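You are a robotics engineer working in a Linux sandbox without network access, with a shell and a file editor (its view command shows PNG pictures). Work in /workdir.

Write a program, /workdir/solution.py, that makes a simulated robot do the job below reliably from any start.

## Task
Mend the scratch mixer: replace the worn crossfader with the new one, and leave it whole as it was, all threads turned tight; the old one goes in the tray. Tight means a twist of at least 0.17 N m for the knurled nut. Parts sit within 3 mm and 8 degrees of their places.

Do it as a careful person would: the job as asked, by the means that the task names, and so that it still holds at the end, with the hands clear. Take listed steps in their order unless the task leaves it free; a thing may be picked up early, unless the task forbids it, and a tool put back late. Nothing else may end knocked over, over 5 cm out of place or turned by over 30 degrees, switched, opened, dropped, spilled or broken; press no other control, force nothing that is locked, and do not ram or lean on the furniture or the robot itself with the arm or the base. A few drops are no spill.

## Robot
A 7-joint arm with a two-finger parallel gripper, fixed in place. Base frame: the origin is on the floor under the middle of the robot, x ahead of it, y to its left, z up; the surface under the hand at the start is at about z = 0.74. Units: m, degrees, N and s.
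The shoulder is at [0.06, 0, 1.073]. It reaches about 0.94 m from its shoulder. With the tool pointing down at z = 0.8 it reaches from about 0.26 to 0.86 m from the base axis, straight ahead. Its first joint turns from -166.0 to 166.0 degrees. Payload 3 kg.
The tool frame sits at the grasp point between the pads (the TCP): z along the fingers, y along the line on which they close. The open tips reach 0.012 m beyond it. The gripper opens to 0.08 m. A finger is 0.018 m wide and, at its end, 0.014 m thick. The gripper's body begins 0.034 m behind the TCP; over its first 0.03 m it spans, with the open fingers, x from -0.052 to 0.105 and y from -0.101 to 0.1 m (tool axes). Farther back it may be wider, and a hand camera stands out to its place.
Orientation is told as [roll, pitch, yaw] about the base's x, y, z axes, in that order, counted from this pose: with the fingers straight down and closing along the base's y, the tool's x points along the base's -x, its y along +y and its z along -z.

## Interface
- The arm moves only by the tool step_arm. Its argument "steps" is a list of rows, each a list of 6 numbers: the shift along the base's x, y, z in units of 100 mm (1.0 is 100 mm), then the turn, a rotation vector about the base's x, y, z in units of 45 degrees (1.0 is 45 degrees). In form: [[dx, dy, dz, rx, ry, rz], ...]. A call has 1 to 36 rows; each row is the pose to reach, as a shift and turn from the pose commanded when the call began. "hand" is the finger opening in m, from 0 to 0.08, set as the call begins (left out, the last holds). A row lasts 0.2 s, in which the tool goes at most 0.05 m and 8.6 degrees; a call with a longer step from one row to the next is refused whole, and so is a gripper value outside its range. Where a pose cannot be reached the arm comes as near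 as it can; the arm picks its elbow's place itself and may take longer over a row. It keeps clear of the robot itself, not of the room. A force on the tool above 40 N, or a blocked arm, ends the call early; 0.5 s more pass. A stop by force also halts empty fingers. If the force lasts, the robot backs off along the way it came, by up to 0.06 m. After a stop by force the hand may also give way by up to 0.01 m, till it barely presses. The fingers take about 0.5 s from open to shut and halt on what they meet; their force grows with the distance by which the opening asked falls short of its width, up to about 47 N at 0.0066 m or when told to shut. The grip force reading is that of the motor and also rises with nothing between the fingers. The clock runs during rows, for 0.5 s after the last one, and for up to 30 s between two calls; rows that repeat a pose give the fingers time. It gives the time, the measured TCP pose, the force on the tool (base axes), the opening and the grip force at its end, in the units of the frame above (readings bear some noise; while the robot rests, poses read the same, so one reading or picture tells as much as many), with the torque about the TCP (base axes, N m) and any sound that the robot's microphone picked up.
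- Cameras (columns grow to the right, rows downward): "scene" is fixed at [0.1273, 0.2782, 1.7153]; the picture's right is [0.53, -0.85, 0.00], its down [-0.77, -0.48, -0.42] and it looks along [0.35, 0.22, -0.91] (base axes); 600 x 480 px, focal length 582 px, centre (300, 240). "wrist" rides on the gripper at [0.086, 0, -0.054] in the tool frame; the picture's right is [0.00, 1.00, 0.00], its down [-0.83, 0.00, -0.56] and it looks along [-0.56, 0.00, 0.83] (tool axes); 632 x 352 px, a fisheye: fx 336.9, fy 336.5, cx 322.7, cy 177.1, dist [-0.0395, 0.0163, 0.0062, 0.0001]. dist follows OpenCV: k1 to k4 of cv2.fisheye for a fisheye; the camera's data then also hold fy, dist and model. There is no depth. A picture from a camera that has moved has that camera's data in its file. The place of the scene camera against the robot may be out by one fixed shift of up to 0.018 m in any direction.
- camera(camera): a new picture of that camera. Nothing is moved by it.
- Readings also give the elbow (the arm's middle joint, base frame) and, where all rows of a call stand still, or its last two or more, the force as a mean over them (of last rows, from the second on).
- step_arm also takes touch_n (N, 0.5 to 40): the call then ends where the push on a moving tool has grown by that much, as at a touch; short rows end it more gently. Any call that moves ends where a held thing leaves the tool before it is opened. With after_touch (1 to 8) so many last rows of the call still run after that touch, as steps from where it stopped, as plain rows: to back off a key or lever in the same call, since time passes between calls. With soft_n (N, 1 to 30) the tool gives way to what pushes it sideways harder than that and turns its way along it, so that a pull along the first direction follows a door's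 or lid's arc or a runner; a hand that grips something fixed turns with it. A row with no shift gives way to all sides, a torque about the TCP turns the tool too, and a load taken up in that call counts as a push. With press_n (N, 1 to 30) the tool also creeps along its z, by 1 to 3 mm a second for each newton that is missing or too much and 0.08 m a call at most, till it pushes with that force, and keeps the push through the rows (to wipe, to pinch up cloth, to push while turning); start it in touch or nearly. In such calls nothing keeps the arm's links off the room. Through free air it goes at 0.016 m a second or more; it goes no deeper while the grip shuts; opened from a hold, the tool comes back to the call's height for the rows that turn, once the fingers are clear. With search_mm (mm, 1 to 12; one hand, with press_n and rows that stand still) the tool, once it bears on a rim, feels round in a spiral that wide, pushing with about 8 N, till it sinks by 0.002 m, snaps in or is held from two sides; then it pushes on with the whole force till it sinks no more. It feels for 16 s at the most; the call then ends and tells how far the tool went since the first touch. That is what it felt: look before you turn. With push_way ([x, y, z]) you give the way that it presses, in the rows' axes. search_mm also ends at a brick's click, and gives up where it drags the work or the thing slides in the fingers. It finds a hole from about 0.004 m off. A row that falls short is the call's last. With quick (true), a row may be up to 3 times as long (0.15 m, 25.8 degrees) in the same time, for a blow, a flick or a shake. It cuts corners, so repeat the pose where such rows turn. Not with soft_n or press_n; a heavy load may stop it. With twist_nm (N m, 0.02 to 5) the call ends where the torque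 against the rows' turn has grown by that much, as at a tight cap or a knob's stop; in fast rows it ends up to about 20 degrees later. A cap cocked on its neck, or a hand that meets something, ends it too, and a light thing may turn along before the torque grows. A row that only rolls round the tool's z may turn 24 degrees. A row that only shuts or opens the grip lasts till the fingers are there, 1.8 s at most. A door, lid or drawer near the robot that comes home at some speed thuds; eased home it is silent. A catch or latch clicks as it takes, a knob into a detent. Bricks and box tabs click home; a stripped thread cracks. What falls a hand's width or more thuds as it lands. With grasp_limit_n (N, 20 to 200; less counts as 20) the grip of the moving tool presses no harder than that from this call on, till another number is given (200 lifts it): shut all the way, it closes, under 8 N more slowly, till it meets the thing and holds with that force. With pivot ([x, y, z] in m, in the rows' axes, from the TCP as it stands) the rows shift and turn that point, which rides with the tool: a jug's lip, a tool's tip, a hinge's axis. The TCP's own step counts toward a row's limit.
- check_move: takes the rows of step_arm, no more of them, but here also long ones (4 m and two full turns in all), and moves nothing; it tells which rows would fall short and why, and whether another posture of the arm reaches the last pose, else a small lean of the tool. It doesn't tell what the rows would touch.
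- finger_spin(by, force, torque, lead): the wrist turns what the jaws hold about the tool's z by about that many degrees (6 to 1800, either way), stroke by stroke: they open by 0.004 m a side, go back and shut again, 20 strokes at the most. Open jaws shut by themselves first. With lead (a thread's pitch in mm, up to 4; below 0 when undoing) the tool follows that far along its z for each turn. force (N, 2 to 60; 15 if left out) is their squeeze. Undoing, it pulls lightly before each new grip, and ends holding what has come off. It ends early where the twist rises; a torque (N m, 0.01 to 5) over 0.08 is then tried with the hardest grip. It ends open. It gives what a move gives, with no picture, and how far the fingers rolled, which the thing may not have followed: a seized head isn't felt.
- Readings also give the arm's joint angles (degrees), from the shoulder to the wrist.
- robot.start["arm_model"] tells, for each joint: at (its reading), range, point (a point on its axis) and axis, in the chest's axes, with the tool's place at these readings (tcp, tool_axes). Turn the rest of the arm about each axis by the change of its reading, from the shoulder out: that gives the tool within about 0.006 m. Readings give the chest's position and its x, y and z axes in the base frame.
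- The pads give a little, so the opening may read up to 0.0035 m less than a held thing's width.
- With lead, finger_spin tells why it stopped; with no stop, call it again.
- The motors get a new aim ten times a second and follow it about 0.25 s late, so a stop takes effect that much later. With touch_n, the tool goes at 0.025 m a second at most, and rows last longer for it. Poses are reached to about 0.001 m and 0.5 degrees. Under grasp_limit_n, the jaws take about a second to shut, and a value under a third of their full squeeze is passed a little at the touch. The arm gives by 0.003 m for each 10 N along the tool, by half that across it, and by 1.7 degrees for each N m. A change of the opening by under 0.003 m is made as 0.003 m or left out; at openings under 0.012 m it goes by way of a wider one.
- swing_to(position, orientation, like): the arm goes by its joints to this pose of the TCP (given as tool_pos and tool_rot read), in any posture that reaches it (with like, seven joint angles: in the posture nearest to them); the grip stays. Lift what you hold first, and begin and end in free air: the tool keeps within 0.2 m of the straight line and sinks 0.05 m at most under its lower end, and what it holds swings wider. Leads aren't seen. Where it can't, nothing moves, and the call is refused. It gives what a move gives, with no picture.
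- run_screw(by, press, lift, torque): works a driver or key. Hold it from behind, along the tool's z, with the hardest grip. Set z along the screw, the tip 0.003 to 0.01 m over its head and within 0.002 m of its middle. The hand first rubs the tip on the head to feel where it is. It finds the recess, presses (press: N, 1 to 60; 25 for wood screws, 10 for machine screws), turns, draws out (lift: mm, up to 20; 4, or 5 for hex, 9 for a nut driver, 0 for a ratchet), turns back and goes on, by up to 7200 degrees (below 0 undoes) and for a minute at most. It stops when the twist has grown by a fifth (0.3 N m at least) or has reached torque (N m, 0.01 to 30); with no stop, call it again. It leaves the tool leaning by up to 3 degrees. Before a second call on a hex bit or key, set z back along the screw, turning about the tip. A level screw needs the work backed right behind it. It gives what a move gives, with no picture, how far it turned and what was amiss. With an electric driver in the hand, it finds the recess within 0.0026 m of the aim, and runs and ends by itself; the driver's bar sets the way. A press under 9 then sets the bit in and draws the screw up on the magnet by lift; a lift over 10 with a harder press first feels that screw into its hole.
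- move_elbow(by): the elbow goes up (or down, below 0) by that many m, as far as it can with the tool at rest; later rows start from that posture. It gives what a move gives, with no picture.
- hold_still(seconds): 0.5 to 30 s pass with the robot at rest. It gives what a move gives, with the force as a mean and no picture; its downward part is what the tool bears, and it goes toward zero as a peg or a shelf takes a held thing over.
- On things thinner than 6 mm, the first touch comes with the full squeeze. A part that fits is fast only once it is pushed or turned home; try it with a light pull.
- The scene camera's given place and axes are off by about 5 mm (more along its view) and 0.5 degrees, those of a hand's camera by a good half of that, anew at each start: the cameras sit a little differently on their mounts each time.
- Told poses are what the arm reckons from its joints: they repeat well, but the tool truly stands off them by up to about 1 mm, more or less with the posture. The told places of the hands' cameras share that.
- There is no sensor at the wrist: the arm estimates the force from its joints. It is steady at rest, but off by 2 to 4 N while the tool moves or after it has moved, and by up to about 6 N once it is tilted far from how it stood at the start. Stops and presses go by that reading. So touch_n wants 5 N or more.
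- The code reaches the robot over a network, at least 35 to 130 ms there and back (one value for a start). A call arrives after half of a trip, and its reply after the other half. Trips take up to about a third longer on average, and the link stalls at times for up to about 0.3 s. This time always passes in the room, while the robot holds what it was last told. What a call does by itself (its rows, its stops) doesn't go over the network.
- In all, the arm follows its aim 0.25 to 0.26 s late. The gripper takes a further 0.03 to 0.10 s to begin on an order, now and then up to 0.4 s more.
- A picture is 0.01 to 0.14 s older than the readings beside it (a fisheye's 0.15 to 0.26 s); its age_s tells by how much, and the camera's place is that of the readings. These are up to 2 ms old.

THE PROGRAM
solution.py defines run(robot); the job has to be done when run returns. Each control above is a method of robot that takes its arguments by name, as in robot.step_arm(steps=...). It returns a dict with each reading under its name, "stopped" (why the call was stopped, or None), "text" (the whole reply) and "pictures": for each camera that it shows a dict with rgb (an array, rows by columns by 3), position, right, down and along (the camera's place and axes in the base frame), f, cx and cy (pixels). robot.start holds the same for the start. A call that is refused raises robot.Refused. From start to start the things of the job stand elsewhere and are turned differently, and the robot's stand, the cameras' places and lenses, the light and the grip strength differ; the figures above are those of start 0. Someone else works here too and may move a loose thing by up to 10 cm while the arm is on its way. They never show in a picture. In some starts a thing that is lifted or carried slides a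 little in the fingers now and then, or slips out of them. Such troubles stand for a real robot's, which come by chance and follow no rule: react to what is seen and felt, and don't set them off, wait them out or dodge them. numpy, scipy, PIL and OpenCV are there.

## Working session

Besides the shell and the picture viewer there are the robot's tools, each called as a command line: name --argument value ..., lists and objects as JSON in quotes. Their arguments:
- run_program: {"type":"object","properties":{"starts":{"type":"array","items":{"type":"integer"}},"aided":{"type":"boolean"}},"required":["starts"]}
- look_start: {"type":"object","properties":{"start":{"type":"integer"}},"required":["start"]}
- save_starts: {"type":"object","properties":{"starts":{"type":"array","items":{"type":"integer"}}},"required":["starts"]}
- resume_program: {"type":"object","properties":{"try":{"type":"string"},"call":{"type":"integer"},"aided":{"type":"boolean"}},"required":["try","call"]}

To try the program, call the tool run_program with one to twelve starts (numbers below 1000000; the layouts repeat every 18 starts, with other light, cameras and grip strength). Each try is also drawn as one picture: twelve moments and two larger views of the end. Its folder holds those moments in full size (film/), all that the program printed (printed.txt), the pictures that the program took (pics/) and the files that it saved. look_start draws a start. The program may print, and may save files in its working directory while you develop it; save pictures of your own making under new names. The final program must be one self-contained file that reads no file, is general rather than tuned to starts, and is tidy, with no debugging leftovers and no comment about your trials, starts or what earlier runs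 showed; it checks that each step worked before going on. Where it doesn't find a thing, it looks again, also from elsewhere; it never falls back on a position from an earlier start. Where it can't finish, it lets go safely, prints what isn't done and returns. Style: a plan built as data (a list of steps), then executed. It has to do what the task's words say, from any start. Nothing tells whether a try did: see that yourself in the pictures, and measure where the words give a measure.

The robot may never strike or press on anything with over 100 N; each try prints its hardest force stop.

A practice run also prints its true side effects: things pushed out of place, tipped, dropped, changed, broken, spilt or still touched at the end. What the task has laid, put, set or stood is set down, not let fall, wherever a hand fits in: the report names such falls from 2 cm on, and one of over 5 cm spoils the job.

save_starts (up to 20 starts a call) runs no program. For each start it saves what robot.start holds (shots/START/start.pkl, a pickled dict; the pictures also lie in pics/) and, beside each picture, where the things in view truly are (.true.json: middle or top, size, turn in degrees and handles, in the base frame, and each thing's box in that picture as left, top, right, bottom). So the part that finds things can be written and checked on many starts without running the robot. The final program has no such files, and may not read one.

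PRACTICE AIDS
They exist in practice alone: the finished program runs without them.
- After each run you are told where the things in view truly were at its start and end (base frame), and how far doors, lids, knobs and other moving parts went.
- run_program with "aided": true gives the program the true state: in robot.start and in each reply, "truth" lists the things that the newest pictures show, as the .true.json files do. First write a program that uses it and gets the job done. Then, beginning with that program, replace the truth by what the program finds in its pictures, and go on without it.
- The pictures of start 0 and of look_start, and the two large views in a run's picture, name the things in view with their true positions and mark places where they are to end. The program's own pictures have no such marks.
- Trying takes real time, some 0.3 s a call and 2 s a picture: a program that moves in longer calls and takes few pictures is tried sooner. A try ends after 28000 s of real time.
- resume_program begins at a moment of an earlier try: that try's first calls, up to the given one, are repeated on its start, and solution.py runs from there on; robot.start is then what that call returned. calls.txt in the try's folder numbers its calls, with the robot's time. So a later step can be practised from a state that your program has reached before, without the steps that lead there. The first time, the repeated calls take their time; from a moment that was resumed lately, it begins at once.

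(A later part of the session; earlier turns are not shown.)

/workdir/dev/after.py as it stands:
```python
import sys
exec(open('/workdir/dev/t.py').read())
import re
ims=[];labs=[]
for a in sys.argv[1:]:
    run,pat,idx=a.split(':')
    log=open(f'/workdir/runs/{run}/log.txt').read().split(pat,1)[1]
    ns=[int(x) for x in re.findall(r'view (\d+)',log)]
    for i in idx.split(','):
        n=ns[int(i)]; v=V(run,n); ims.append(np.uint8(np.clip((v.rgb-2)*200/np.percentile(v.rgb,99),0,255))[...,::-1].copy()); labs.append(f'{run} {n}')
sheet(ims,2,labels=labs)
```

run_program --starts '[90,91,92,93,94,95,96,97,98]'

```text
start 90: the program ran to its end; ended at 177 s after 124 calls; force stops 0; side effects: none; picture: runs/053_start90/film.png
truly, at the start (base frame, m): scratch mixer middle [0.443, 0.406, 0.781], turned -101.0 degrees; fader cover middle [0.369, 0.42, 0.804], turned -101.0 degrees; fader cap middle [0.369, 0.42, 0.824], turned -101.0 degrees; new crossfader middle [0.658, 0.228, 0.751], turned 13.0 degrees; knurled nut middle [0.378, 0.47, 0.82], turned -101.0 degrees; knurled nut middle [0.359, 0.37, 0.82], turned -101.0 degrees; worn crossfader middle [0.369, 0.42, 0.805], turned -101.0 degrees; scrap tray top [0.471, 0.618, 0.744], turned -100.0 degrees
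truly, at the end (base frame, m): scratch mixer middle [0.443, 0.406, 0.781], turned -101.0 degrees; fader cover middle [0.369, 0.42, 0.804], turned -101.0 degrees; fader cap middle [0.369, 0.419, 0.829], turned -101.0 degrees; new crossfader middle [0.658, 0.228, 0.751], turned 13.0 degrees; knurled nut middle [0.378, 0.47, 0.82], turned -101.0 degrees; knurled nut middle [0.359, 0.37, 0.82], turned -101.0 degrees; worn crossfader middle [0.369, 0.42, 0.805], turned -101.0 degrees; scrap tray top [0.471, 0.618, 0.744], turned -100.0 degrees; scratch mixer channel one gain knob middle [0.536, 0.454, 0.803], turned to -0.0 degrees (shut -140.0, open 140.0); scratch mixer channel two gain knob middle [0.512, 0.328, 0.803], turned to -0.0 degrees (shut -140.0, open 140.0); scratch mixer channel one fader middle [0.48, 0.44, 0.801], slid to 0.036 (shut 0.0, open 0.045); scratch mixer channel two fader middle [0.465, 0.361, 0.801], slid to 0.036 (shut 0.0, open 0.045); spare part holder middle [0.485, 0.21, 0.747], turned -90.0 degrees; tray middle [0.471, 0.618, 0.752], turned -100.0 degrees; leaflet middle [0.844, 0.475, 0.873], turned -90.0 degrees; grille cap middle [0.53, -0.01, 0.75], turned -90.0 degrees
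truly, parts that move: scratch mixer channel one fader slides from 0 (shut) to 45 (open) mm: 36 at the start, 36 to 36 on the way, 36 at the end; scratch mixer channel two fader slides from 0 (shut) to 45 (open) mm: 36 at the start, 36 to 36 on the way, 36 at the end; scratch mixer channel one gain knob turns from -140 (shut) to 140 (open) degrees: 0 at the start, 0 to 0 on the way, -0 at the end; scratch mixer channel two gain knob turns from -140 (shut) to 140 (open) degrees: 0 at the start, 0 to 0 on the way, -0 at the end
pull off the cap: the cap slipped out of the fingers
pull off the cap: the cap is no longer where it was
pull off the cap: the cap is no longer where it was
pull off the cap: the cap is no longer where it was
pull off the cap: the cap is no longer where it was
pull off the cap: the cap is no longer where it was
pull off the cap: the cap is no longer where it was
pull off the cap: the cap is no longer where it was
pull off the cap: the cap is no longer where it was
pull off the cap: the cap is no longer where it was
Not done: pull off the cap; undo the right nut; stand the new fader up; undo the left nut; lift off the cover; put the worn fader in the tray; plug in the new fader; put the cover back; do the left nut up tight; do the right nut up tight; push the cap on; take the hand away
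t=176 calls=124 cpu=65

start 91: the program ran to its end; ended at 826 s after 466 calls; force stops 0; side effects: none; picture: runs/053_start91/film.png
truly, at the start (base frame, m): scratch mixer middle [0.652, 0.472, 0.781], turned -85.0 degrees; fader cover middle [0.576, 0.466, 0.804], turned -85.0 degrees; fader cap middle [0.576, 0.466, 0.824], turned -85.0 degrees; new crossfader middle [0.725, 0.285, 0.751], turned -24.0 degrees; knurled nut middle [0.572, 0.517, 0.82], turned -85.0 degrees; knurled nut middle [0.581, 0.415, 0.82], turned -85.0 degrees; worn crossfader middle [0.576, 0.466, 0.805], turned -85.0 degrees; scrap tray top [0.52, 0.67, 0.744], turned -83.0 degrees; speaker driver middle [0.535, 0.04, 0.748], turned -90.0 degrees; spare part holder middle [0.585, 0.26, 0.747], turned -90.0 degrees; felt ring middle [0.535, -0.04, 0.749], turned -90.0 degrees; grille cap middle [0.63, 0.04, 0.75], turned -90.0 degrees
truly, at the end (base frame, m): scratch mixer middle [0.652, 0.472, 0.781], turned -85.0 degrees; fader cover middle [0.577, 0.466, 0.804], turned -85.0 degrees; fader cap middle [0.577, 0.466, 0.823], turned -85.0 degrees; new crossfader middle [0.577, 0.466, 0.805], turned -85.0 degrees; knurled nut middle [0.572, 0.517, 0.82], turned -154.0 degrees; knurled nut middle [0.581, 0.415, 0.82], turned -21.0 degrees; worn crossfader middle [0.519, 0.676, 0.759], turned -44.0 degrees; scrap tray top [0.519, 0.675, 0.744], turned -83.0 degrees; spare part holder middle [0.585, 0.26, 0.747], turned -90.0 degrees
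truly, parts that move: scratch mixer channel two fader slides from 0 (shut) to 45 (open) mm: 36 at the start, 36 to 36 on the way, 36 at the end; scratch mixer channel one fader slides from 0 (shut) to 45 (open) mm: 36 at the start, 36 to 36 on the way, 36 at the end; scratch mixer channel two gain knob turns from -140 (shut) to 140 (open) degrees: 0 at the start, 0 to 0 on the way, 0 at the end; scratch mixer channel one gain knob turns from -140 (shut) to 140 (open) degrees: 0 at the start, 0 to 0 on the way, 0 at the end
pull off the cap: the cap slipped out of the fingers
undo the right nut: the right nut slipped out of the fingers
stand the new fader up: the new fader slipped out of the fingers
put the worn fader in the tray: the worn fader slipped out of the fingers
put the worn fader in the tray: the worn fader slipped out of the fingers
Done: the new fader is in, the mixer is whole and the worn fader is in the tray.
t=826 calls=466 cpu=71

start 92: the program ran to its end; ended at 996 s after 535 calls; force stops 0; side effects: none; picture: runs/053_start92/film.png
truly, at the start (base frame, m): scratch mixer middle [0.687, 0.442, 0.781], turned -96.0 degrees; fader cover middle [0.612, 0.451, 0.804], turned -96.0 degrees; fader cap middle [0.612, 0.451, 0.824], turned -96.0 degrees; new crossfader middle [0.465, 0.373, 0.751], turned 172.0 degrees; knurled nut middle [0.617, 0.501, 0.82], turned -96.0 degrees; knurled nut middle [0.606, 0.4, 0.82], turned -96.0 degrees; worn crossfader middle [0.612, 0.451, 0.805], turned -96.0 degrees; scrap tray top [0.578, 0.636, 0.744], turned -96.0 degrees; spare part holder middle [0.585, 0.26, 0.747], turned -90.0 degrees; scratch mixer channel two fader middle [0.712, 0.399, 0.801], slid to 0.036 (shut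 0.0, open 0.045); tray middle [0.578, 0.636, 0.752], turned -96.0 degrees; scratch mixer channel one fader middle [0.721, 0.479, 0.801], slid to 0.036 (shut 0.0, open 0.045)
truly, at the end (base frame, m): scratch mixer middle [0.688, 0.443, 0.781], turned -96.0 degrees; fader cover middle [0.612, 0.451, 0.804], turned -96.0 degrees; fader cap middle [0.492, 0.469, 0.749], turned -90.0 degrees; new crossfader middle [0.691, 0.249, 0.765], turned -145.0 degrees; knurled nut middle [0.617, 0.501, 0.82], turned -96.0 degrees; worn crossfader middle [0.612, 0.451, 0.805], turned -96.0 degrees; scrap tray top [0.578, 0.636, 0.744], turned -96.0 degrees; handle stem middle [0.576, -0.278, 0.757], turned -25.0 degrees; foam grip middle [0.52, -0.28, 0.76], turned -177.0 degrees; handle parts holder middle [0.52, -0.28, 0.748], turned -90.0 degrees; end cap middle [0.464, -0.28, 0.76], turned -90.0 degrees; ear cup middle [0.655, -0.091, 0.753], turned -90.0 degrees; felt ring middle [0.535, -0.04, 0.749], turned -90.0 degrees; grille cap middle [0.63, 0.04, 0.75], turned -90.0 degrees; speaker driver middle [0.535, 0.04, 0.748], turned -90.0 degrees; leaflet middle [0.924, -0.13, 0.873], turned -90.0 degrees
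truly, parts that move: scratch mixer channel two fader slides from 0 (shut) to 45 (open) mm: 36 at the start, 36 to 36 on the way, 36 at the end; scratch mixer channel one fader slides from 0 (shut) to 45 (open) mm: 36 at the start, 36 to 36 on the way, 36 at the end; scratch mixer channel one gain knob turns from -140 (shut) to 140 (open) degrees: 0 at the start, 0 to 0 on the way, -0 at the end; scratch mixer channel two gain knob turns from -140 (shut) to 140 (open) degrees: 0 at the start, 0 to 0 on the way, -0 at the end
pull off the cap: the cap slipped out of the fingers
stand the new fader up: the new fader slipped out of the fingers
stand the new fader up: the new fader slipped out of the fingers
stand the new fader up: the new fader slipped out of the fingers
stand the new fader up: the new fader is not to be found
stand the new fader up: the new fader is not to be found
stand the new fader up: the new fader is not to be found
stand the new fader up: the new fader is not to be found
stand the new fader up: the new fader is not to be found
stand the new fader up: the new fader is not to be found
stand the new fader up: the new fader is not to be found
Not done: stand the new fader up; undo the left nut; lift off the cover; put the worn fader in the tray; plug in the new fader; put the cover back; do the left nut up tight; do the right nut up tight; push the cap on; take the hand away
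t=996 calls=535 cpu=431

start 93: the program ran to its end; ended at 393 s after 228 calls; force stops 0; side effects: none; picture: runs/053_start93/film.png
truly, at the start (base frame, m): scratch mixer middle [0.68, 0.472, 0.781], turned -88.0 degrees; fader cover middle [0.604, 0.47, 0.804], turned -88.0 degrees; fader cap middle [0.604, 0.47, 0.824], turned -88.0 degrees; new crossfader middle [0.472, 0.348, 0.751], turned -81.0 degrees; knurled nut middle [0.602, 0.52, 0.82], turned -88.0 degrees; knurled nut middle [0.605, 0.419, 0.82], turned -88.0 degrees; worn crossfader middle [0.604, 0.47, 0.805], turned -88.0 degrees; scrap tray top [0.542, 0.658, 0.744], turned -88.0 degrees
truly, at the end (base frame, m): scratch mixer middle [0.679, 0.472, 0.781], turned -88.0 degrees; fader cover middle [0.603, 0.469, 0.804], turned -88.0 degrees; fader cap middle [0.486, 0.457, 0.749], turned -75.0 degrees; new crossfader middle [0.687, 0.278, 0.765], turned -160.0 degrees; knurled nut middle [0.486, 0.216, 0.748], turned -3.0 degrees; knurled nut middle [0.687, 0.276, 0.748], turned -77.0 degrees; worn crossfader middle [0.603, 0.469, 0.805], turned -88.0 degrees; scrap tray top [0.542, 0.658, 0.744], turned -88.0 degrees; spare part holder middle [0.584, 0.261, 0.747], turned -91.0 degrees; scratch mixer channel two fader middle [0.71, 0.433, 0.801], slid to 0.036 (shut 0.0, open 0.045); scratch mixer channel two gain knob middle [0.763, 0.411, 0.803], turned to 0.0 degrees (shut -140.0, open 140.0); scratch mixer channel one fader middle [0.707, 0.513, 0.801], slid to 0.036 (shut 0.0, open 0.045); felt ring middle [0.535, -0.04, 0.749], turned -90.0 degrees; ear pad middle [0.725, 0.035, 0.749], turned -90.0 degrees; scratch mixer channel one gain knob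 middle [0.759, 0.539, 0.803], turned to 0.0 degrees (shut -140.0, open 140.0); tray middle [0.542, 0.658, 0.752], turned -88.0 degrees
truly, parts that move: scratch mixer channel one fader slides from 0 (shut) to 45 (open) mm: 36 at the start, 36 to 36 on the way, 36 at the end; scratch mixer channel two fader slides from 0 (shut) to 45 (open) mm: 36 at the start, 36 to 36 on the way, 36 at the end; scratch mixer channel one gain knob turns from -140 (shut) to 140 (open) degrees: 0 at the start, 0 to 0 on the way, 0 at the end; scratch mixer channel two gain knob turns from -140 (shut) to 140 (open) degrees: 0 at the start, 0 to 0 on the way, 0 at the end
stand the new fader up: the new fader slipped out of the fingers
stand the new fader up: the new fader slipped out of the fingers
undo the left nut: the left nut slipped out of the fingers
lift off the cover: the arm did not get where it was sent
lift off the cover: the arm did not get where it was sent
lift off the cover: the arm did not get where it was sent
lift off the cover: the arm did not get where it was sent
lift off the cover: the arm did not get where it was sent
lift off the cover: the arm did not get where it was sent
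lift off the cover: the arm did not get where it was sent
lift off the cover: the arm did not get where it was sent
lift off the cover: the arm did not get where it was sent
lift off the cover: the arm did not get where it was sent
Not done: lift off the cover; put the worn fader in the tray; plug in the new fader; put the cover back; do the left nut up tight; do the right nut up tight; push the cap on; take the hand away
t=393 calls=228 cpu=49

start 94: the program ran to its end; ended at 284 s after 182 calls; force stops 0; side effects: none; picture: runs/053_start94/film.png
truly, at the start (base frame, m): scratch mixer middle [0.534, 0.285, 0.781], turned -87.0 degrees; fader cover middle [0.458, 0.281, 0.804], turned -87.0 degrees; fader cap middle [0.458, 0.281, 0.824], turned -87.0 degrees; new crossfader middle [0.489, 0.091, 0.751], turned 64.0 degrees; knurled nut middle [0.455, 0.332, 0.82], turned -87.0 degrees; knurled nut middle [0.461, 0.23, 0.82], turned -87.0 degrees; worn crossfader middle [0.458, 0.281, 0.805], turned -87.0 degrees; scrap tray top [0.641, 0.503, 0.744], turned -62.0 degrees; scratch mixer channel two fader middle [0.565, 0.247, 0.801], slid to 0.036 (shut 0.0, open 0.045); scratch mixer channel one fader middle [0.561, 0.327, 0.801], slid to 0.036 (shut 0.0, open 0.045); scratch mixer channel two gain knob middle [0.619, 0.226, 0.803], turned to 0.0 degrees (shut -140.0, open 140.0); scratch mixer channel one gain knob middle [0.612, 0.354, 0.803], turned to 0.0 degrees (shut -140.0, open 140.0); spare part holder middle [0.585, 0.11, 0.747], turned -90.0 degrees; speaker driver middle [0.535, -0.11, 0.748], turned -90.0 degrees
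truly, at the end (base frame, m): scratch mixer middle [0.532, 0.284, 0.781], turned -87.0 degrees; fader cover middle [0.457, 0.279, 0.804], turned -87.0 degrees; fader cap middle [0.551, 0.0, 0.749], turned -45.0 degrees; new crossfader middle [0.489, 0.091, 0.751], turned 64.0 degrees; knurled nut middle [0.454, 0.33, 0.82], turned -87.0 degrees; knurled nut middle [0.53, 0.175, 0.748], turned -114.0 degrees; worn crossfader middle [0.457, 0.279, 0.805], turned -87.0 degrees; scrap tray top [0.641, 0.503, 0.744], turned -62.0 degrees; scratch mixer channel two fader middle [0.564, 0.246, 0.801], slid to 0.036 (shut 0.0, open 0.045); scratch mixer channel two gain knob middle [0.618, 0.225, 0.803], turned to -0.0 degrees (shut -140.0, open 140.0); spare part holder middle [0.585, 0.11, 0.747], turned -90.0 degrees; scratch mixer channel one fader middle [0.56, 0.326, 0.801], slid to 0.036 (shut 0.0, open 0.045); scratch mixer channel one gain knob middle [0.611, 0.353, 0.803], turned to -0.0 degrees (shut -140.0, open 140.0); tray middle [0.641, 0.503, 0.752], turned -62.0 degrees; ear pad middle [0.725, -0.115, 0.749], turned -90.0 degrees; leaflet middle [0.89, 0.348, 0.873], turned -98.0 degrees
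truly, parts that move: scratch mixer channel two fader slides from 0 (shut) to 45 (open) mm: 36 at the start, 36 to 36 on the way, 36 at the end; scratch mixer channel one fader slides from 0 (shut) to 45 (open) mm: 36 at the start, 36 to 36 on the way, 36 at the end; scratch mixer channel two gain knob turns from -140 (shut) to 140 (open) degrees: 0 at the start, 0 to 0 on the way, -0 at the end; scratch mixer channel one gain knob turns from -140 (shut) to 140 (open) degrees: 0 at the start, 0 to 0 on the way, -0 at the end
pull off the cap: the cap slipped out of the fingers
pull off the cap: the cap slipped out of the fingers
undo the right nut: the right nut slipped out of the fingers
undo the right nut: the right nut is no longer where it was
undo the right nut: the right nut is no longer where it was
undo the right nut: the right nut is no longer where it was
undo the right nut: the right nut is no longer where it was
undo the right nut: the right nut is no longer where it was
undo the right nut: the right nut is no longer where it was
undo the right nut: the right nut is no longer where it was
undo the right nut: the fingers met something on their way to the right nut
undo the right nut: the right nut is no longer where it was
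Not done: undo the right nut; stand the new fader up; undo the left nut; lift off the cover; put the worn fader in the tray; plug in the new fader; put the cover back; do the left nut up tight; do the right nut up tight; push the cap on; take the hand away
t=284 calls=182 cpu=68

start 95: the program ran to its end; ended at 1438 s after 739 calls; force stops 1, the hardest at 40 N; side effects: none; picture: runs/053_start95/film.png
truly, at the start (base frame, m): scratch mixer middle [0.583, 0.288, 0.781], turned -89.0 degrees; fader cover middle [0.507, 0.286, 0.804], turned -89.0 degrees; fader cap middle [0.507, 0.286, 0.824], turned -89.0 degrees; new crossfader middle [0.486, 0.094, 0.751], turned 109.0 degrees; knurled nut middle [0.506, 0.337, 0.82], turned -89.0 degrees; knurled nut middle [0.508, 0.235, 0.82], turned -89.0 degrees; worn crossfader middle [0.507, 0.286, 0.805], turned -89.0 degrees; scrap tray top [0.59, 0.522, 0.744], turned -90.0 degrees; scratch mixer channel one fader middle [0.611, 0.329, 0.801], slid to 0.036 (shut 0.0, open 0.045); scratch mixer channel two fader middle [0.613, 0.249, 0.801], slid to 0.036 (shut 0.0, open 0.045); scratch mixer channel one gain knob middle [0.663, 0.354, 0.803], turned to 0.0 degrees (shut -140.0, open 140.0); tray middle [0.59, 0.522, 0.752], turned -90.0 degrees; scratch mixer channel two gain knob middle [0.666, 0.226, 0.803], turned to 0.0 degrees (shut -140.0, open 140.0); spare part holder middle [0.585, 0.11, 0.747], turned -90.0 degrees
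truly, at the end (base frame, m): scratch mixer middle [0.579, 0.287, 0.781], turned -86.0 degrees; fader cover middle [0.596, -0.007, 0.749], turned -150.0 degrees; fader cap middle [0.48, 0.008, 0.749], turned -30.0 degrees; new crossfader middle [0.704, -0.051, 0.765], turned 23.0 degrees; knurled nut middle [0.479, 0.108, 0.748], turned -146.0 degrees; knurled nut middle [0.701, -0.052, 0.748], turned 112.0 degrees; worn crossfader middle [0.586, 0.522, 0.759], turned -135.0 degrees; foam grip middle [0.52, -0.43, 0.76], turned -177.0 degrees; end cap middle [0.464, -0.43, 0.76], turned -90.0 degrees; handle stem middle [0.576, -0.428, 0.757], turned -25.0 degrees; handle parts holder middle [0.52, -0.43, 0.748], turned -90.0 degrees; felt ring middle [0.535, -0.19, 0.749], turned -90.0 degrees; ear cup middle [0.655, -0.241, 0.753], turned -90.0 degrees; speaker driver middle [0.535, -0.11, 0.748], turned -90.0 degrees; grille cap middle [0.63, -0.11, 0.75], turned -90.0 degrees; ear pad middle [0.725, -0.115, 0.749], turned -90.0 degrees
truly, parts that move: scratch mixer channel one fader slides from 0 (shut) to 45 (open) mm: 36 at the start, 36 to 36 on the way, 36 at the end; scratch mixer channel two fader slides from 0 (shut) to 45 (open) mm: 36 at the start, 36 to 36 on the way, 36 at the end; scratch mixer channel one gain knob turns from -140 (shut) to 140 (open) degrees: 0 at the start, 0 to 0 on the way, 0 at the end; scratch mixer channel two gain knob turns from -140 (shut) to 140 (open) degrees: 0 at the start, 0 to 0 on the way, 0 at the end
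undo the right nut: the right nut slipped out of the fingers
undo the left nut: the left nut slipped out of the fingers
undo the left nut: the left nut is still held fast
plug in the new fader: the new fader slipped out of the fingers
plug in the new fader: the new fader is not to be found
plug in the new fader: the new fader is not to be found
plug in the new fader: the new fader is not to be found
plug in the new fader: the new fader is not to be found
plug in the new fader: the new fader is not to be found
plug in the new fader: the new fader is not to be found
plug in the new fader: the new fader is not to be found
plug in the new fader: the new fader is not to be found
plug in the new fader: the new fader is not to be found
Not done: plug in the new fader; put the cover back; do the left nut up tight; do the right nut up tight; push the cap on; take the hand away
t=1438 calls=739 cpu=504

start 96: the program ran to its end; ended at 904 s after 508 calls; force stops 1, the hardest at 40 N; side effects: none; picture: runs/053_start96/film.png
truly, at the start (base frame, m): scratch mixer middle [0.514, 0.431, 0.781], turned -87.0 degrees; fader cover middle [0.438, 0.427, 0.804], turned -87.0 degrees; fader cap middle [0.438, 0.427, 0.824], turned -87.0 degrees; new crossfader middle [0.623, 0.198, 0.751], turned 41.0 degrees; knurled nut middle [0.435, 0.478, 0.82], turned -87.0 degrees; knurled nut middle [0.44, 0.376, 0.82], turned -87.0 degrees; worn crossfader middle [0.438, 0.427, 0.805], turned -87.0 degrees; scrap tray top [0.535, 0.631, 0.744], turned -82.0 degrees; scratch mixer channel one fader middle [0.541, 0.473, 0.801], slid to 0.036 (shut 0.0, open 0.045); scratch mixer channel two fader middle [0.545, 0.393, 0.801], slid to 0.036 (shut 0.0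, open 0.045)
truly, at the end (base frame, m): scratch mixer middle [0.511, 0.429, 0.781], turned -87.0 degrees; fader cover middle [0.435, 0.425, 0.804], turned -87.0 degrees; fader cap middle [0.435, 0.425, 0.823], turned -86.0 degrees; new crossfader middle [0.435, 0.425, 0.805], turned 93.0 degrees; knurled nut middle [0.432, 0.476, 0.82], turned -152.0 degrees; knurled nut middle [0.438, 0.374, 0.82], turned -98.0 degrees; worn crossfader middle [0.537, 0.622, 0.764], turned -135.0 degrees; scrap tray top [0.536, 0.631, 0.744], turned -82.0 degrees; scratch mixer channel two fader middle [0.543, 0.391, 0.801], slid to 0.036 (shut 0.0, open 0.045); spare part holder middle [0.535, 0.261, 0.747], turned -90.0 degrees; scratch mixer channel one fader middle [0.538, 0.471, 0.801], slid to 0.036 (shut 0.0, open 0.045); scratch mixer channel two gain knob middle [0.596, 0.37, 0.803], turned to 0.0 degrees (shut -140.0, open 140.0)
truly, parts that move: scratch mixer channel one fader slides from 0 (shut) to 45 (open) mm: 36 at the start, 36 to 36 on the way, 36 at the end; scratch mixer channel two fader slides from 0 (shut) to 45 (open) mm: 36 at the start, 36 to 36 on the way, 36 at the end; scratch mixer channel one gain knob turns from -140 (shut) to 140 (open) degrees: 0 at the start, 0 to 0 on the way, 0 at the end; scratch mixer channel two gain knob turns from -140 (shut) to 140 (open) degrees: 0 at the start, 0 to 0 on the way, 0 at the end
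pull off the cap: the cap slipped out of the fingers
stand the new fader up: the new fader slipped out of the fingers
stand the new fader up: the new fader slipped out of the fingers
plug in the new fader: the new fader slipped out of the fingers
untwist 357 [59.0, 7.6, -71.3, 153.9, 17.5, 24.6, -59.7]
Done: the new fader is in, the mixer is whole and the worn fader is in the tray.
t=904 calls=508 cpu=77

start 97: the program ran to its end; ended at 811 s after 431 calls; force stops 0; side effects: none; picture: runs/053_start97/film.png
truly, at the start (base frame, m): scratch mixer middle [0.657, 0.383, 0.781], turned -85.0 degrees; fader cover middle [0.581, 0.376, 0.804], turned -85.0 degrees; fader cap middle [0.581, 0.376, 0.824], turned -85.0 degrees; new crossfader middle [0.674, 0.088, 0.751], turned -74.0 degrees; knurled nut middle [0.576, 0.427, 0.82], turned -85.0 degrees; knurled nut middle [0.586, 0.325, 0.82], turned -85.0 degrees; worn crossfader middle [0.581, 0.376, 0.805], turned -85.0 degrees; scrap tray top [0.628, 0.59, 0.744], turned -83.0 degrees; speaker driver middle [0.535, -0.01, 0.748], turned -90.0 degrees; spare part holder middle [0.585, 0.21, 0.747], turned -90.0 degrees; felt ring middle [0.535, -0.09, 0.749], turned -90.0 degrees; grille cap middle [0.63, -0.01, 0.75], turned -90.0 degrees
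truly, at the end (base frame, m): scratch mixer middle [0.655, 0.382, 0.781], turned -85.0 degrees; fader cover middle [0.58, 0.375, 0.804], turned -85.0 degrees; fader cap middle [0.58, 0.376, 0.824], turned -85.0 degrees; new crossfader middle [0.58, 0.375, 0.805], turned -85.0 degrees; knurled nut middle [0.575, 0.426, 0.82], turned -123.0 degrees; knurled nut middle [0.584, 0.324, 0.82], turned 82.0 degrees; worn crossfader middle [0.625, 0.595, 0.759], turned -45.0 degrees; scrap tray top [0.627, 0.588, 0.744], turned -83.0 degrees; spare part holder middle [0.585, 0.21, 0.747], turned -90.0 degrees
truly, parts that move: scratch mixer channel one fader slides from 0 (shut) to 45 (open) mm: 36 at the start, 36 to 36 on the way, 36 at the end; scratch mixer channel two fader slides from 0 (shut) to 45 (open) mm: 36 at the start, 36 to 36 on the way, 36 at the end; scratch mixer channel one gain knob turns from -140 (shut) to 140 (open) degrees: 0 at the start, 0 to 0 on the way, -0 at the end; scratch mixer channel two gain knob turns from -140 (shut) to 140 (open) degrees: 0 at the start, 0 to 0 on the way, -0 at the end
lift off the cover: the cover slipped out of the fingers
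lift off the cover: the cover slipped out of the fingers
lift off the cover: the cover slipped out of the fingers
put the worn fader in the tray: the worn fader slipped out of the fingers
Done: the new fader is in, the mixer is whole and the worn fader is in the tray.
t=811 calls=431 cpu=64

start 98: the program ran to its end; ended at 831 s after 450 calls; force stops 1, the hardest at 40 N; side effects: none; picture: runs/053_start98/film.png
truly, at the start (base frame, m): scratch mixer middle [0.672, 0.458, 0.781], turned -95.0 degrees; fader cover middle [0.596, 0.464, 0.804], turned -95.0 degrees; fader cap middle [0.596, 0.464, 0.824], turned -95.0 degrees; new crossfader middle [0.578, 0.275, 0.751], turned 170.0 degrees; knurled nut middle [0.6, 0.515, 0.82], turned -95.0 degrees; knurled nut middle [0.592, 0.413, 0.82], turned -95.0 degrees; worn crossfader middle [0.596, 0.464, 0.805], turned -95.0 degrees; scrap tray top [0.555, 0.661, 0.744], turned -90.0 degrees
truly, at the end (base frame, m): scratch mixer middle [0.673, 0.456, 0.781], turned -93.0 degrees; fader cover middle [0.597, 0.461, 0.804], turned -93.0 degrees; fader cap middle [0.597, 0.46, 0.823], turned -94.0 degrees; new crossfader middle [0.597, 0.46, 0.805], turned -93.0 degrees; knurled nut middle [0.6, 0.511, 0.82], turned -174.0 degrees; knurled nut middle [0.594, 0.409, 0.82], turned 86.0 degrees; worn crossfader middle [0.552, 0.636, 0.759], turned -45.0 degrees; scrap tray top [0.556, 0.662, 0.744], turned -90.0 degrees
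truly, parts that move: scratch mixer channel two fader slides from 0 (shut) to 45 (open) mm: 36 at the start, 36 to 36 on the way, 36 at the end; scratch mixer channel one fader slides from 0 (shut) to 45 (open) mm: 36 at the start, 36 to 36 on the way, 36 at the end; scratch mixer channel two gain knob turns from -140 (shut) to 140 (open) degrees: 0 at the start, 0 to 0 on the way, 0 at the end; scratch mixer channel one gain knob turns from -140 (shut) to 140 (open) degrees: 0 at the start, 0 to 0 on the way, 0 at the end
pull off the cap: the cap slipped out of the fingers
undo the right nut: the right nut slipped out of the fingers
stand the new fader up: the new fader slipped out of the fingers
undo the left nut: the left nut slipped out of the fingers
do the right nut up tight: the right nut is no longer where it was
Done: the new fader is in, the mixer is whole and the worn fader is in the tray.
t=831 calls=450 cpu=62
```

```bash
cd /workdir; f() { grep -v -E "view [0-9]+" runs/$1/log.txt | sed -n "/$2/,\$p" | head -$3 | cut -c1-${4:-190}; echo ------; }; f 053_start90 DROP 26; f 053_start93 "lift off the cover" 16 260; grep -v -E "view [0-9]+" runs/053_start94/log.txt | sed -n '/DROP right nut/,$p' | grep -E "shows|sightings|SETBACK|chose" | head -16 | cut -c1-200
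```

```text
[ 36   66.6] >>>>> DROP cap (370.1 421.1 843.3 yaw -100.4 tilt 0.1)
[ 37   68.0]    x1 {'hand': 0.0347} [370.2, 420.9, 866.8] [0.0, 0.1, -10.4] F [0.4, -1.1, 0.2] gap 34.6 J 68 15 -14 132 7 32 58 
[ 37   68.0] !!!!! SETBACK the cap slipped out of the fingers
[ 38   69.0]    x2  [370.0, 421.0, 871.8] [0.0, 0.1, -10.4] F [0.5, -0.3, -0.2] gap 34.6 J 68 15 -14 132 7 32 58 
[ 39   70.0]    x2 {'hand': 0.08} [370.1, 421.0, 868.4] [0.1, 0.0, -10.8] F [0.3, -1.0, 1.0] gap 79.9 J 68 15 -14 132 7 32 59 
[ 40   70.0] mixer 0.77 (369.7 421.0 740.0 yaw -100.7 tilt 0.0) 
[ 40   70.0] standoff cap inf [0.33, 0.3, 0.31] 
[ 41   70.0] chose cost 0.06 (best 0.06) (370.3 420.9 865.0 yaw -86.3 tilt 180.0) wind 0
[ 42   72.5]    x7 {'hand': 0.08} [370.0, 421.2, 865.5] [-0.2, 0.1, 93.8] F [-0.1, -1.1, -0.8] gap 79.9 J 54 15 0 133 0 31 -39 
[ 43   72.5] sightings cap [('0.23', '(329.0 448.2 740.0 yaw 167.8 tilt 0.0)')]
[ 43   72.5] shows cap False 0.26 ['0.23', '0.16'] (370.3 420.9 853.2 yaw -100.4 tilt 0.1) 
[ 44   72.5] chose cost 0.02 (best 0.02) (363.7 387.8 940.0 yaw -101.3 tilt 180.0) wind -13
[ 45   77.2]    x3 {'hand': 0.08} [363.4, 387.8, 939.9] [0.0, -0.2, 78.6] F [-0.4, -0.6, -0.1] gap 79.9 J 53 1 -1 137 0 40 -26 
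[ 46   77.2] sightings cap [('0.53', '(566.2 383.3 751.9 yaw 178.6 tilt 90.0)'), ('0.51', '(524.8 399.9 795.0 yaw 84.9 tilt 0.0)'), ('0.47', '(520.9 383.5 806.9 yaw 0.1 tilt 90.0)'), ('0.39'
[ 47   77.2] chose cost 0.01 (best 0.01) (566.4 391.8 865.0 yaw -100.3 tilt 180.0) wind 0
[ 48   85.2]    x5 {'hand': 0.08} [566.2, 391.3, 865.2] [-0.1, 0.2, 79.4] F [0.7, -0.1, -0.4] gap 79.9 J 44 31 -7 106 5 42 -45 
[ 49   85.2] sightings cap [('0.47', '(529.5 390.3 795.0 yaw -10.8 tilt 0.0)'), ('0.44', '(527.9 381.8 795.0 yaw 169.0 tilt 0.0)')]
[ 49   85.2] shows cap False 0.00 ['0.47', '0.44', '0.44', '0.43'] (370.3 420.9 853.2 yaw -100.4 tilt 0.1) 
[ 50   85.2] chose cost 0.02 (best 0.02) (566.4 391.8 865.0 yaw -145.3 tilt 180.0) wind -45
[ 51   88.8]    x4 {'hand': 0.08} [566.6, 392.3, 864.7] [0.0, -0.1, 34.6] F [0.3, -0.6, 0.6] gap 79.9 J 50 32 -14 106 11 42 -3 
[ 52   88.8] sightings cap [('0.41', '(519.8 396.5 802.5 yaw 123.8 tilt 90.0)'), ('0.40', '(519.7 396.4 802.5 yaw 123.9 tilt 90.0)'), ('0.40', '(516.6 380.1 802.5 yaw 125.5 tilt 90.0)')]
[ 52   88.8] shows cap False 0.00 ['0.41', '0.40', '0.40', '0.48', '0.43'] (370.3 420.9 853.2 yaw -100.4 tilt 0.1) 
[ 53   88.8] chose cost 0.01 (best 0.01) (524.8 399.9 865.0 yaw -97.7 tilt 180.0) wind 0
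[ 54   95.0]    x6 {'hand': 0.08} [524.7, 400.0, 864.8] [-0.1, 0.0, 82.4] F [0.7, -0.8, -0.9] gap 79.9 J 46 27 -6 113 4 39 -44 
[ 55   95.0] sightings cap [('0.63', '(519.0 387.0 802.5 yaw 124.0 tilt 90.0)'), ('0.35', '(538.1 353.5 806.9 yaw -149.8 tilt 90.0)')]
[ 55   95.0] shows cap True 0.12 ['0.63', '0.35', '0.44', '0.35'] (519.0 387.0 802.5 yaw 124.0 tilt 90.0) 
------
[208  370.6] ===== lift off the cover
[209  372.2]    x9 {'hand': 0.08} [499.5, 242.9, 863.5] [-0.9, -26.5, 90.4] F [1.8, 1.8, -0.4] gap 79.8 J -8 36 29 108 -163 -32 90 out of reach, approached as far as the arm can: row 3 (row 3: joint 5, 6 at its end (1 is at the shoulder); short by 0.013 m and 
[209  372.2] !!!!! SETBACK the arm did not get where it was sent
[210  373.2]    x2  [498.8, 242.8, 868.5] [-0.9, -26.5, 90.4] F [0.7, 1.4, -1.1] gap 79.8 J -8 35 29 108 -163 -33 90 
[211  374.0]    x6 {'hand': 0.08} [499.6, 245.4, 867.5] [-1.2, -26.1, 90.5] F [-0.6, 1.6, -0.7] gap 79.8 J -7 35 28 108 -163 -32 91 out of reach, approached as far as the arm can: row 1 (row 1: joint 5, 6 at its end (1 is at the shoulder); short by 0.047 m and
[211  374.0] !!!!! SETBACK the arm did not get where it was sent
[212  374.9]    x2  [499.0, 245.7, 872.2] [-1.5, -26.3, 90.3] F [0.6, 2.3, -0.7] gap 79.8 J -8 34 28 108 -163 -32 91 
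[213  375.7]    x6 {'hand': 0.08} [499.3, 248.6, 872.1] [-1.4, -26.3, 90.3] F [1.7, 2.5, -1.0] gap 79.8 J -7 34 28 108 -163 -32 91 out of reach, approached as far as the arm can: row 1 (row 1: joint 5, 6 at its end (1 is at the shoulder); short by 0.047 m and 
[213  375.7] !!!!! SETBACK the arm did not get where it was sent
[214  376.8]    x2  [499.4, 248.5, 876.1] [-1.5, -26.3, 90.3] F [1.4, 2.1, -1.4] gap 79.8 J -7 34 28 108 -162 -33 91 
[215  377.5]    x6 {'hand': 0.08} [499.8, 251.3, 876.2] [-1.7, -25.9, 90.4] F [1.7, 2.4, -0.3] gap 79.8 J -6 34 27 108 -163 -33 92 out of reach, approached as far as the arm can: row 1 (row 1: joint 5, 6 at its end (1 is at the shoulder); short by 0.046 m and 
[215  377.5] !!!!! SETBACK the arm did not get where it was sent
[216  378.5]    x2  [498.8, 251.2, 880.7] [-2.2, -26.1, 90.7] F [1.3, 0.9, 0.2] gap 79.8 J -7 33 28 108 -162 -32 91 
[217  379.2]    x6 {'hand': 0.08} [500.4, 253.7, 880.0] [-2.5, -25.7, 90.3] F [0.9, 1.7, -1.4] gap 79.8 J -5 33 27 108 -162 -32 92 out of reach, approached as far as the arm can: row 1 (row 1: joint 5, 6 at its end (1 is at the shoulder); short by 0.046 m and 
[217  379.2] !!!!! SETBACK the arm did not get where it was sent
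[218  381.0]    x2  [500.3, 253.8, 884.6] [-2.5, -25.7, 90.3] F [1.1, 1.6, 0.2] gap 79.8 J -5 32 27 108 -162 -33 93 
------
[107  194.2] !!!!! SETBACK the right nut slipped out of the fingers
[109  195.2] chose cost 0.08 (best 0.08) (550.8 160.4 865.0 yaw -73.8 tilt 180.0) wind 45
[111  196.7] sightings right nut [('0.55', '(530.5 174.8 740.0 yaw -0.5 tilt 0.0)')]
[111  196.7] shows right nut True 0.27 ['0.55', '0.45'] (530.5 174.8 740.0 yaw 179.5 tilt 0.0) 
[112  196.7] chose cost 28.04 (best 28.04) (530.5 174.8 756.0 yaw -80.5 tilt 180.0) wind 36
[114  200.7] shows right nut False 0.00 [] (530.5 174.8 740.0 yaw -80.5 tilt 0.0) 
[114  200.7] !!!!! SETBACK the right nut is no longer where it was
[117  203.4] chose cost 0.01 (best 0.01) (530.5 174.8 865.0 yaw -116.8 tilt 180.0) wind 0
[119  204.9] sightings right nut [('0.72', '(530.5 174.5 740.0 yaw 7.2 tilt 0.0)'), ('0.23', '(492.4 114.2 745.4 yaw 95.4 tilt 47.0)')]
[119  204.9] shows right nut True 0.71 ['0.72', '0.23', '0.63', '0.16'] (530.5 174.5 740.0 yaw -87.6 tilt 0.0) 
[120  204.9] chose cost 25.74 (best 25.74) (530.5 174.5 756.0 yaw -87.6 tilt 180.0) wind 29
[122  210.7] shows right nut False 0.26 [] (530.5 174.5 740.0 yaw -87.6 tilt 0.0) 
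[122  210.7] !!!!! SETBACK the right nut is no longer where it was
[125  213.4] chose cost 0.01 (best 0.01) (530.5 174.5 865.0 yaw -116.8 tilt 180.0) wind 0
[127  214.7] sightings right nut [('0.70', '(530.3 174.9 740.0 yaw 6.8 tilt 0.0)'), ('0.24', '(494.9 114.3 745.4 yaw 83.6 tilt 47.0)')]
[127  214.7] shows right nut True 0.70 ['0.70', '0.24', '0.61', '0.49'] (530.3 175.0 740.0 yaw -87.3 tilt 0.0) 
```

```bash
cd /workdir; python3 dev/after.py "053_start90:DROP cap:0,1,6,7" "053_start94:DROP right nut:1,2"; grep -v -E "view [0-9]+" runs/053_start93/log.txt | sed -n '/DROP left nut/,/lift off the cover/p' | grep -E " J |chose|DROP" | sed -E 's/F \[[^]]*\]//; s/stopped in.*//' | cut -c1-150 | tail -22; grep -v -E "view [0-9]+" runs/053_start95/log.txt | sed -n '/DROP new fader/,$p' | grep -E "shows|sightings|DROP" | head -4 | cut -c1-200
```

```text
[185  339.8] >>>>> DROP left nut (529.4 392.4 851.7 yaw -100.9 tilt 0.3)
[186  340.6]    x1 {'hand': 0.044} [514.5, 366.7, 866.6] [0.2, -0.1, 77.9]  gap 44.3 J 44 23 -5 120 3 37 -41 heard: thud
[187  341.6]    x2  [514.8, 366.5, 872.1] [0.3, 0.0, 77.9]  gap 44.3 J 44 22 -5 119 3 37 -41 
[188  341.6] chose cost 0.07 (best 0.07) (514.4 366.4 865.0 yaw -99.5 tilt 180.0) wind 0
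[189  342.6]    x2 {'hand': 0.08} [514.9, 366.7, 865.6] [0.0, 0.2, 80.6]  gap 80.0 J 43 23 -4 119 3 37 -43 
[191  342.6] chose cost 8.28 (best 8.28) (525.0 393.3 758.2 yaw 167.3 tilt 150.0) wind -95
[192  347.6]    x10 {'hand': 0.045} [525.1, 393.5, 813.6] [0.1, -30.2, -12.8]  gap 45.0 J 92 45 -46 123 13 10 59 
[193  349.6]    move_elbow {'by': 0.3} [526.2, 393.3, 813.5] [-0.1, -29.9, -12.8]  gap 45.0 J 58 32 -18 119 -52 19 105 out of reach, approached as far
[194  350.6]    x2  [524.2, 393.8, 813.6] [-0.1, -29.8, -12.8]  gap 45.0 J 58 32 -18 119 -51 19 105 
[196  351.7]    x2 {'hand': 0.045} [524.6, 394.0, 812.5] [0.4, -30.1, -20.6]  gap 45.0 J 59 33 -17 118 -47 24 109 
[197  356.0]    x19 {'touch_n': 7} [524.6, 395.1, 758.1] [0.0, -29.9, -20.8]  gap 45.0 J 68 43 -27 116 -37 16 106 
[198  357.6]    x1 {'hand': 0} [524.6, 395.1, 758.1] [0.0, -29.9, -20.7]  gap 23.6 J 68 43 -27 116 -37 16 106 
[200  359.2]    x5  [524.6, 395.0, 813.3] [0.0, -29.9, -20.7]  gap 23.6 J 72 35 -29 119 -33 20 100 
[201  359.2] chose cost 0.24 (best 0.24) (485.8 215.5 756.0 yaw -90.0 tilt 180.0) wind 21
[202  364.2]    x17  [485.1, 210.4, 812.9] [0.0, -30.0, 89.9]  gap 23.6 J -13 40 23 114 -147 -28 67 
[204  365.2]    x2  [485.6, 210.4, 783.0] [0.0, -30.0, 89.9]  gap 23.6 J -13 44 23 113 -147 -26 64 
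[205  368.1]    x12 {'touch_n': 7} [486.3, 210.3, 757.8] [0.0, -30.0, 89.8]  gap 23.6 J -13 48 22 111 -146 -24 62 
[206  369.1]    x1 {'hand': 0.045} [486.2, 210.4, 757.8] [0.0, -30.0, 89.8]  gap 44.7 J -13 48 22 111 -146 -24 62 
[207  370.6]    x5  [486.0, 209.6, 812.7] [0.0, -30.0, 89.8]  gap 44.7 J -10 39 19 115 -142 -29 62 
[310  623.7] >>>>> DROP new fader (696.5 -50.4 795.1 yaw 20.4 tilt 0.4)
[315  629.0] sightings new fader []
[315  629.0] shows new fader False 0.14 ['0.26'] (696.9 -50.6 809.3 yaw 20.4 tilt 0.4) 
[318  633.5] sightings new fader [('0.28', '(619.5 -106.1 748.0 yaw 150.9 tilt 47.0)'), ('0.22', '(662.3 -253.7 748.0 yaw -127.8 tilt 47.0)')]
```

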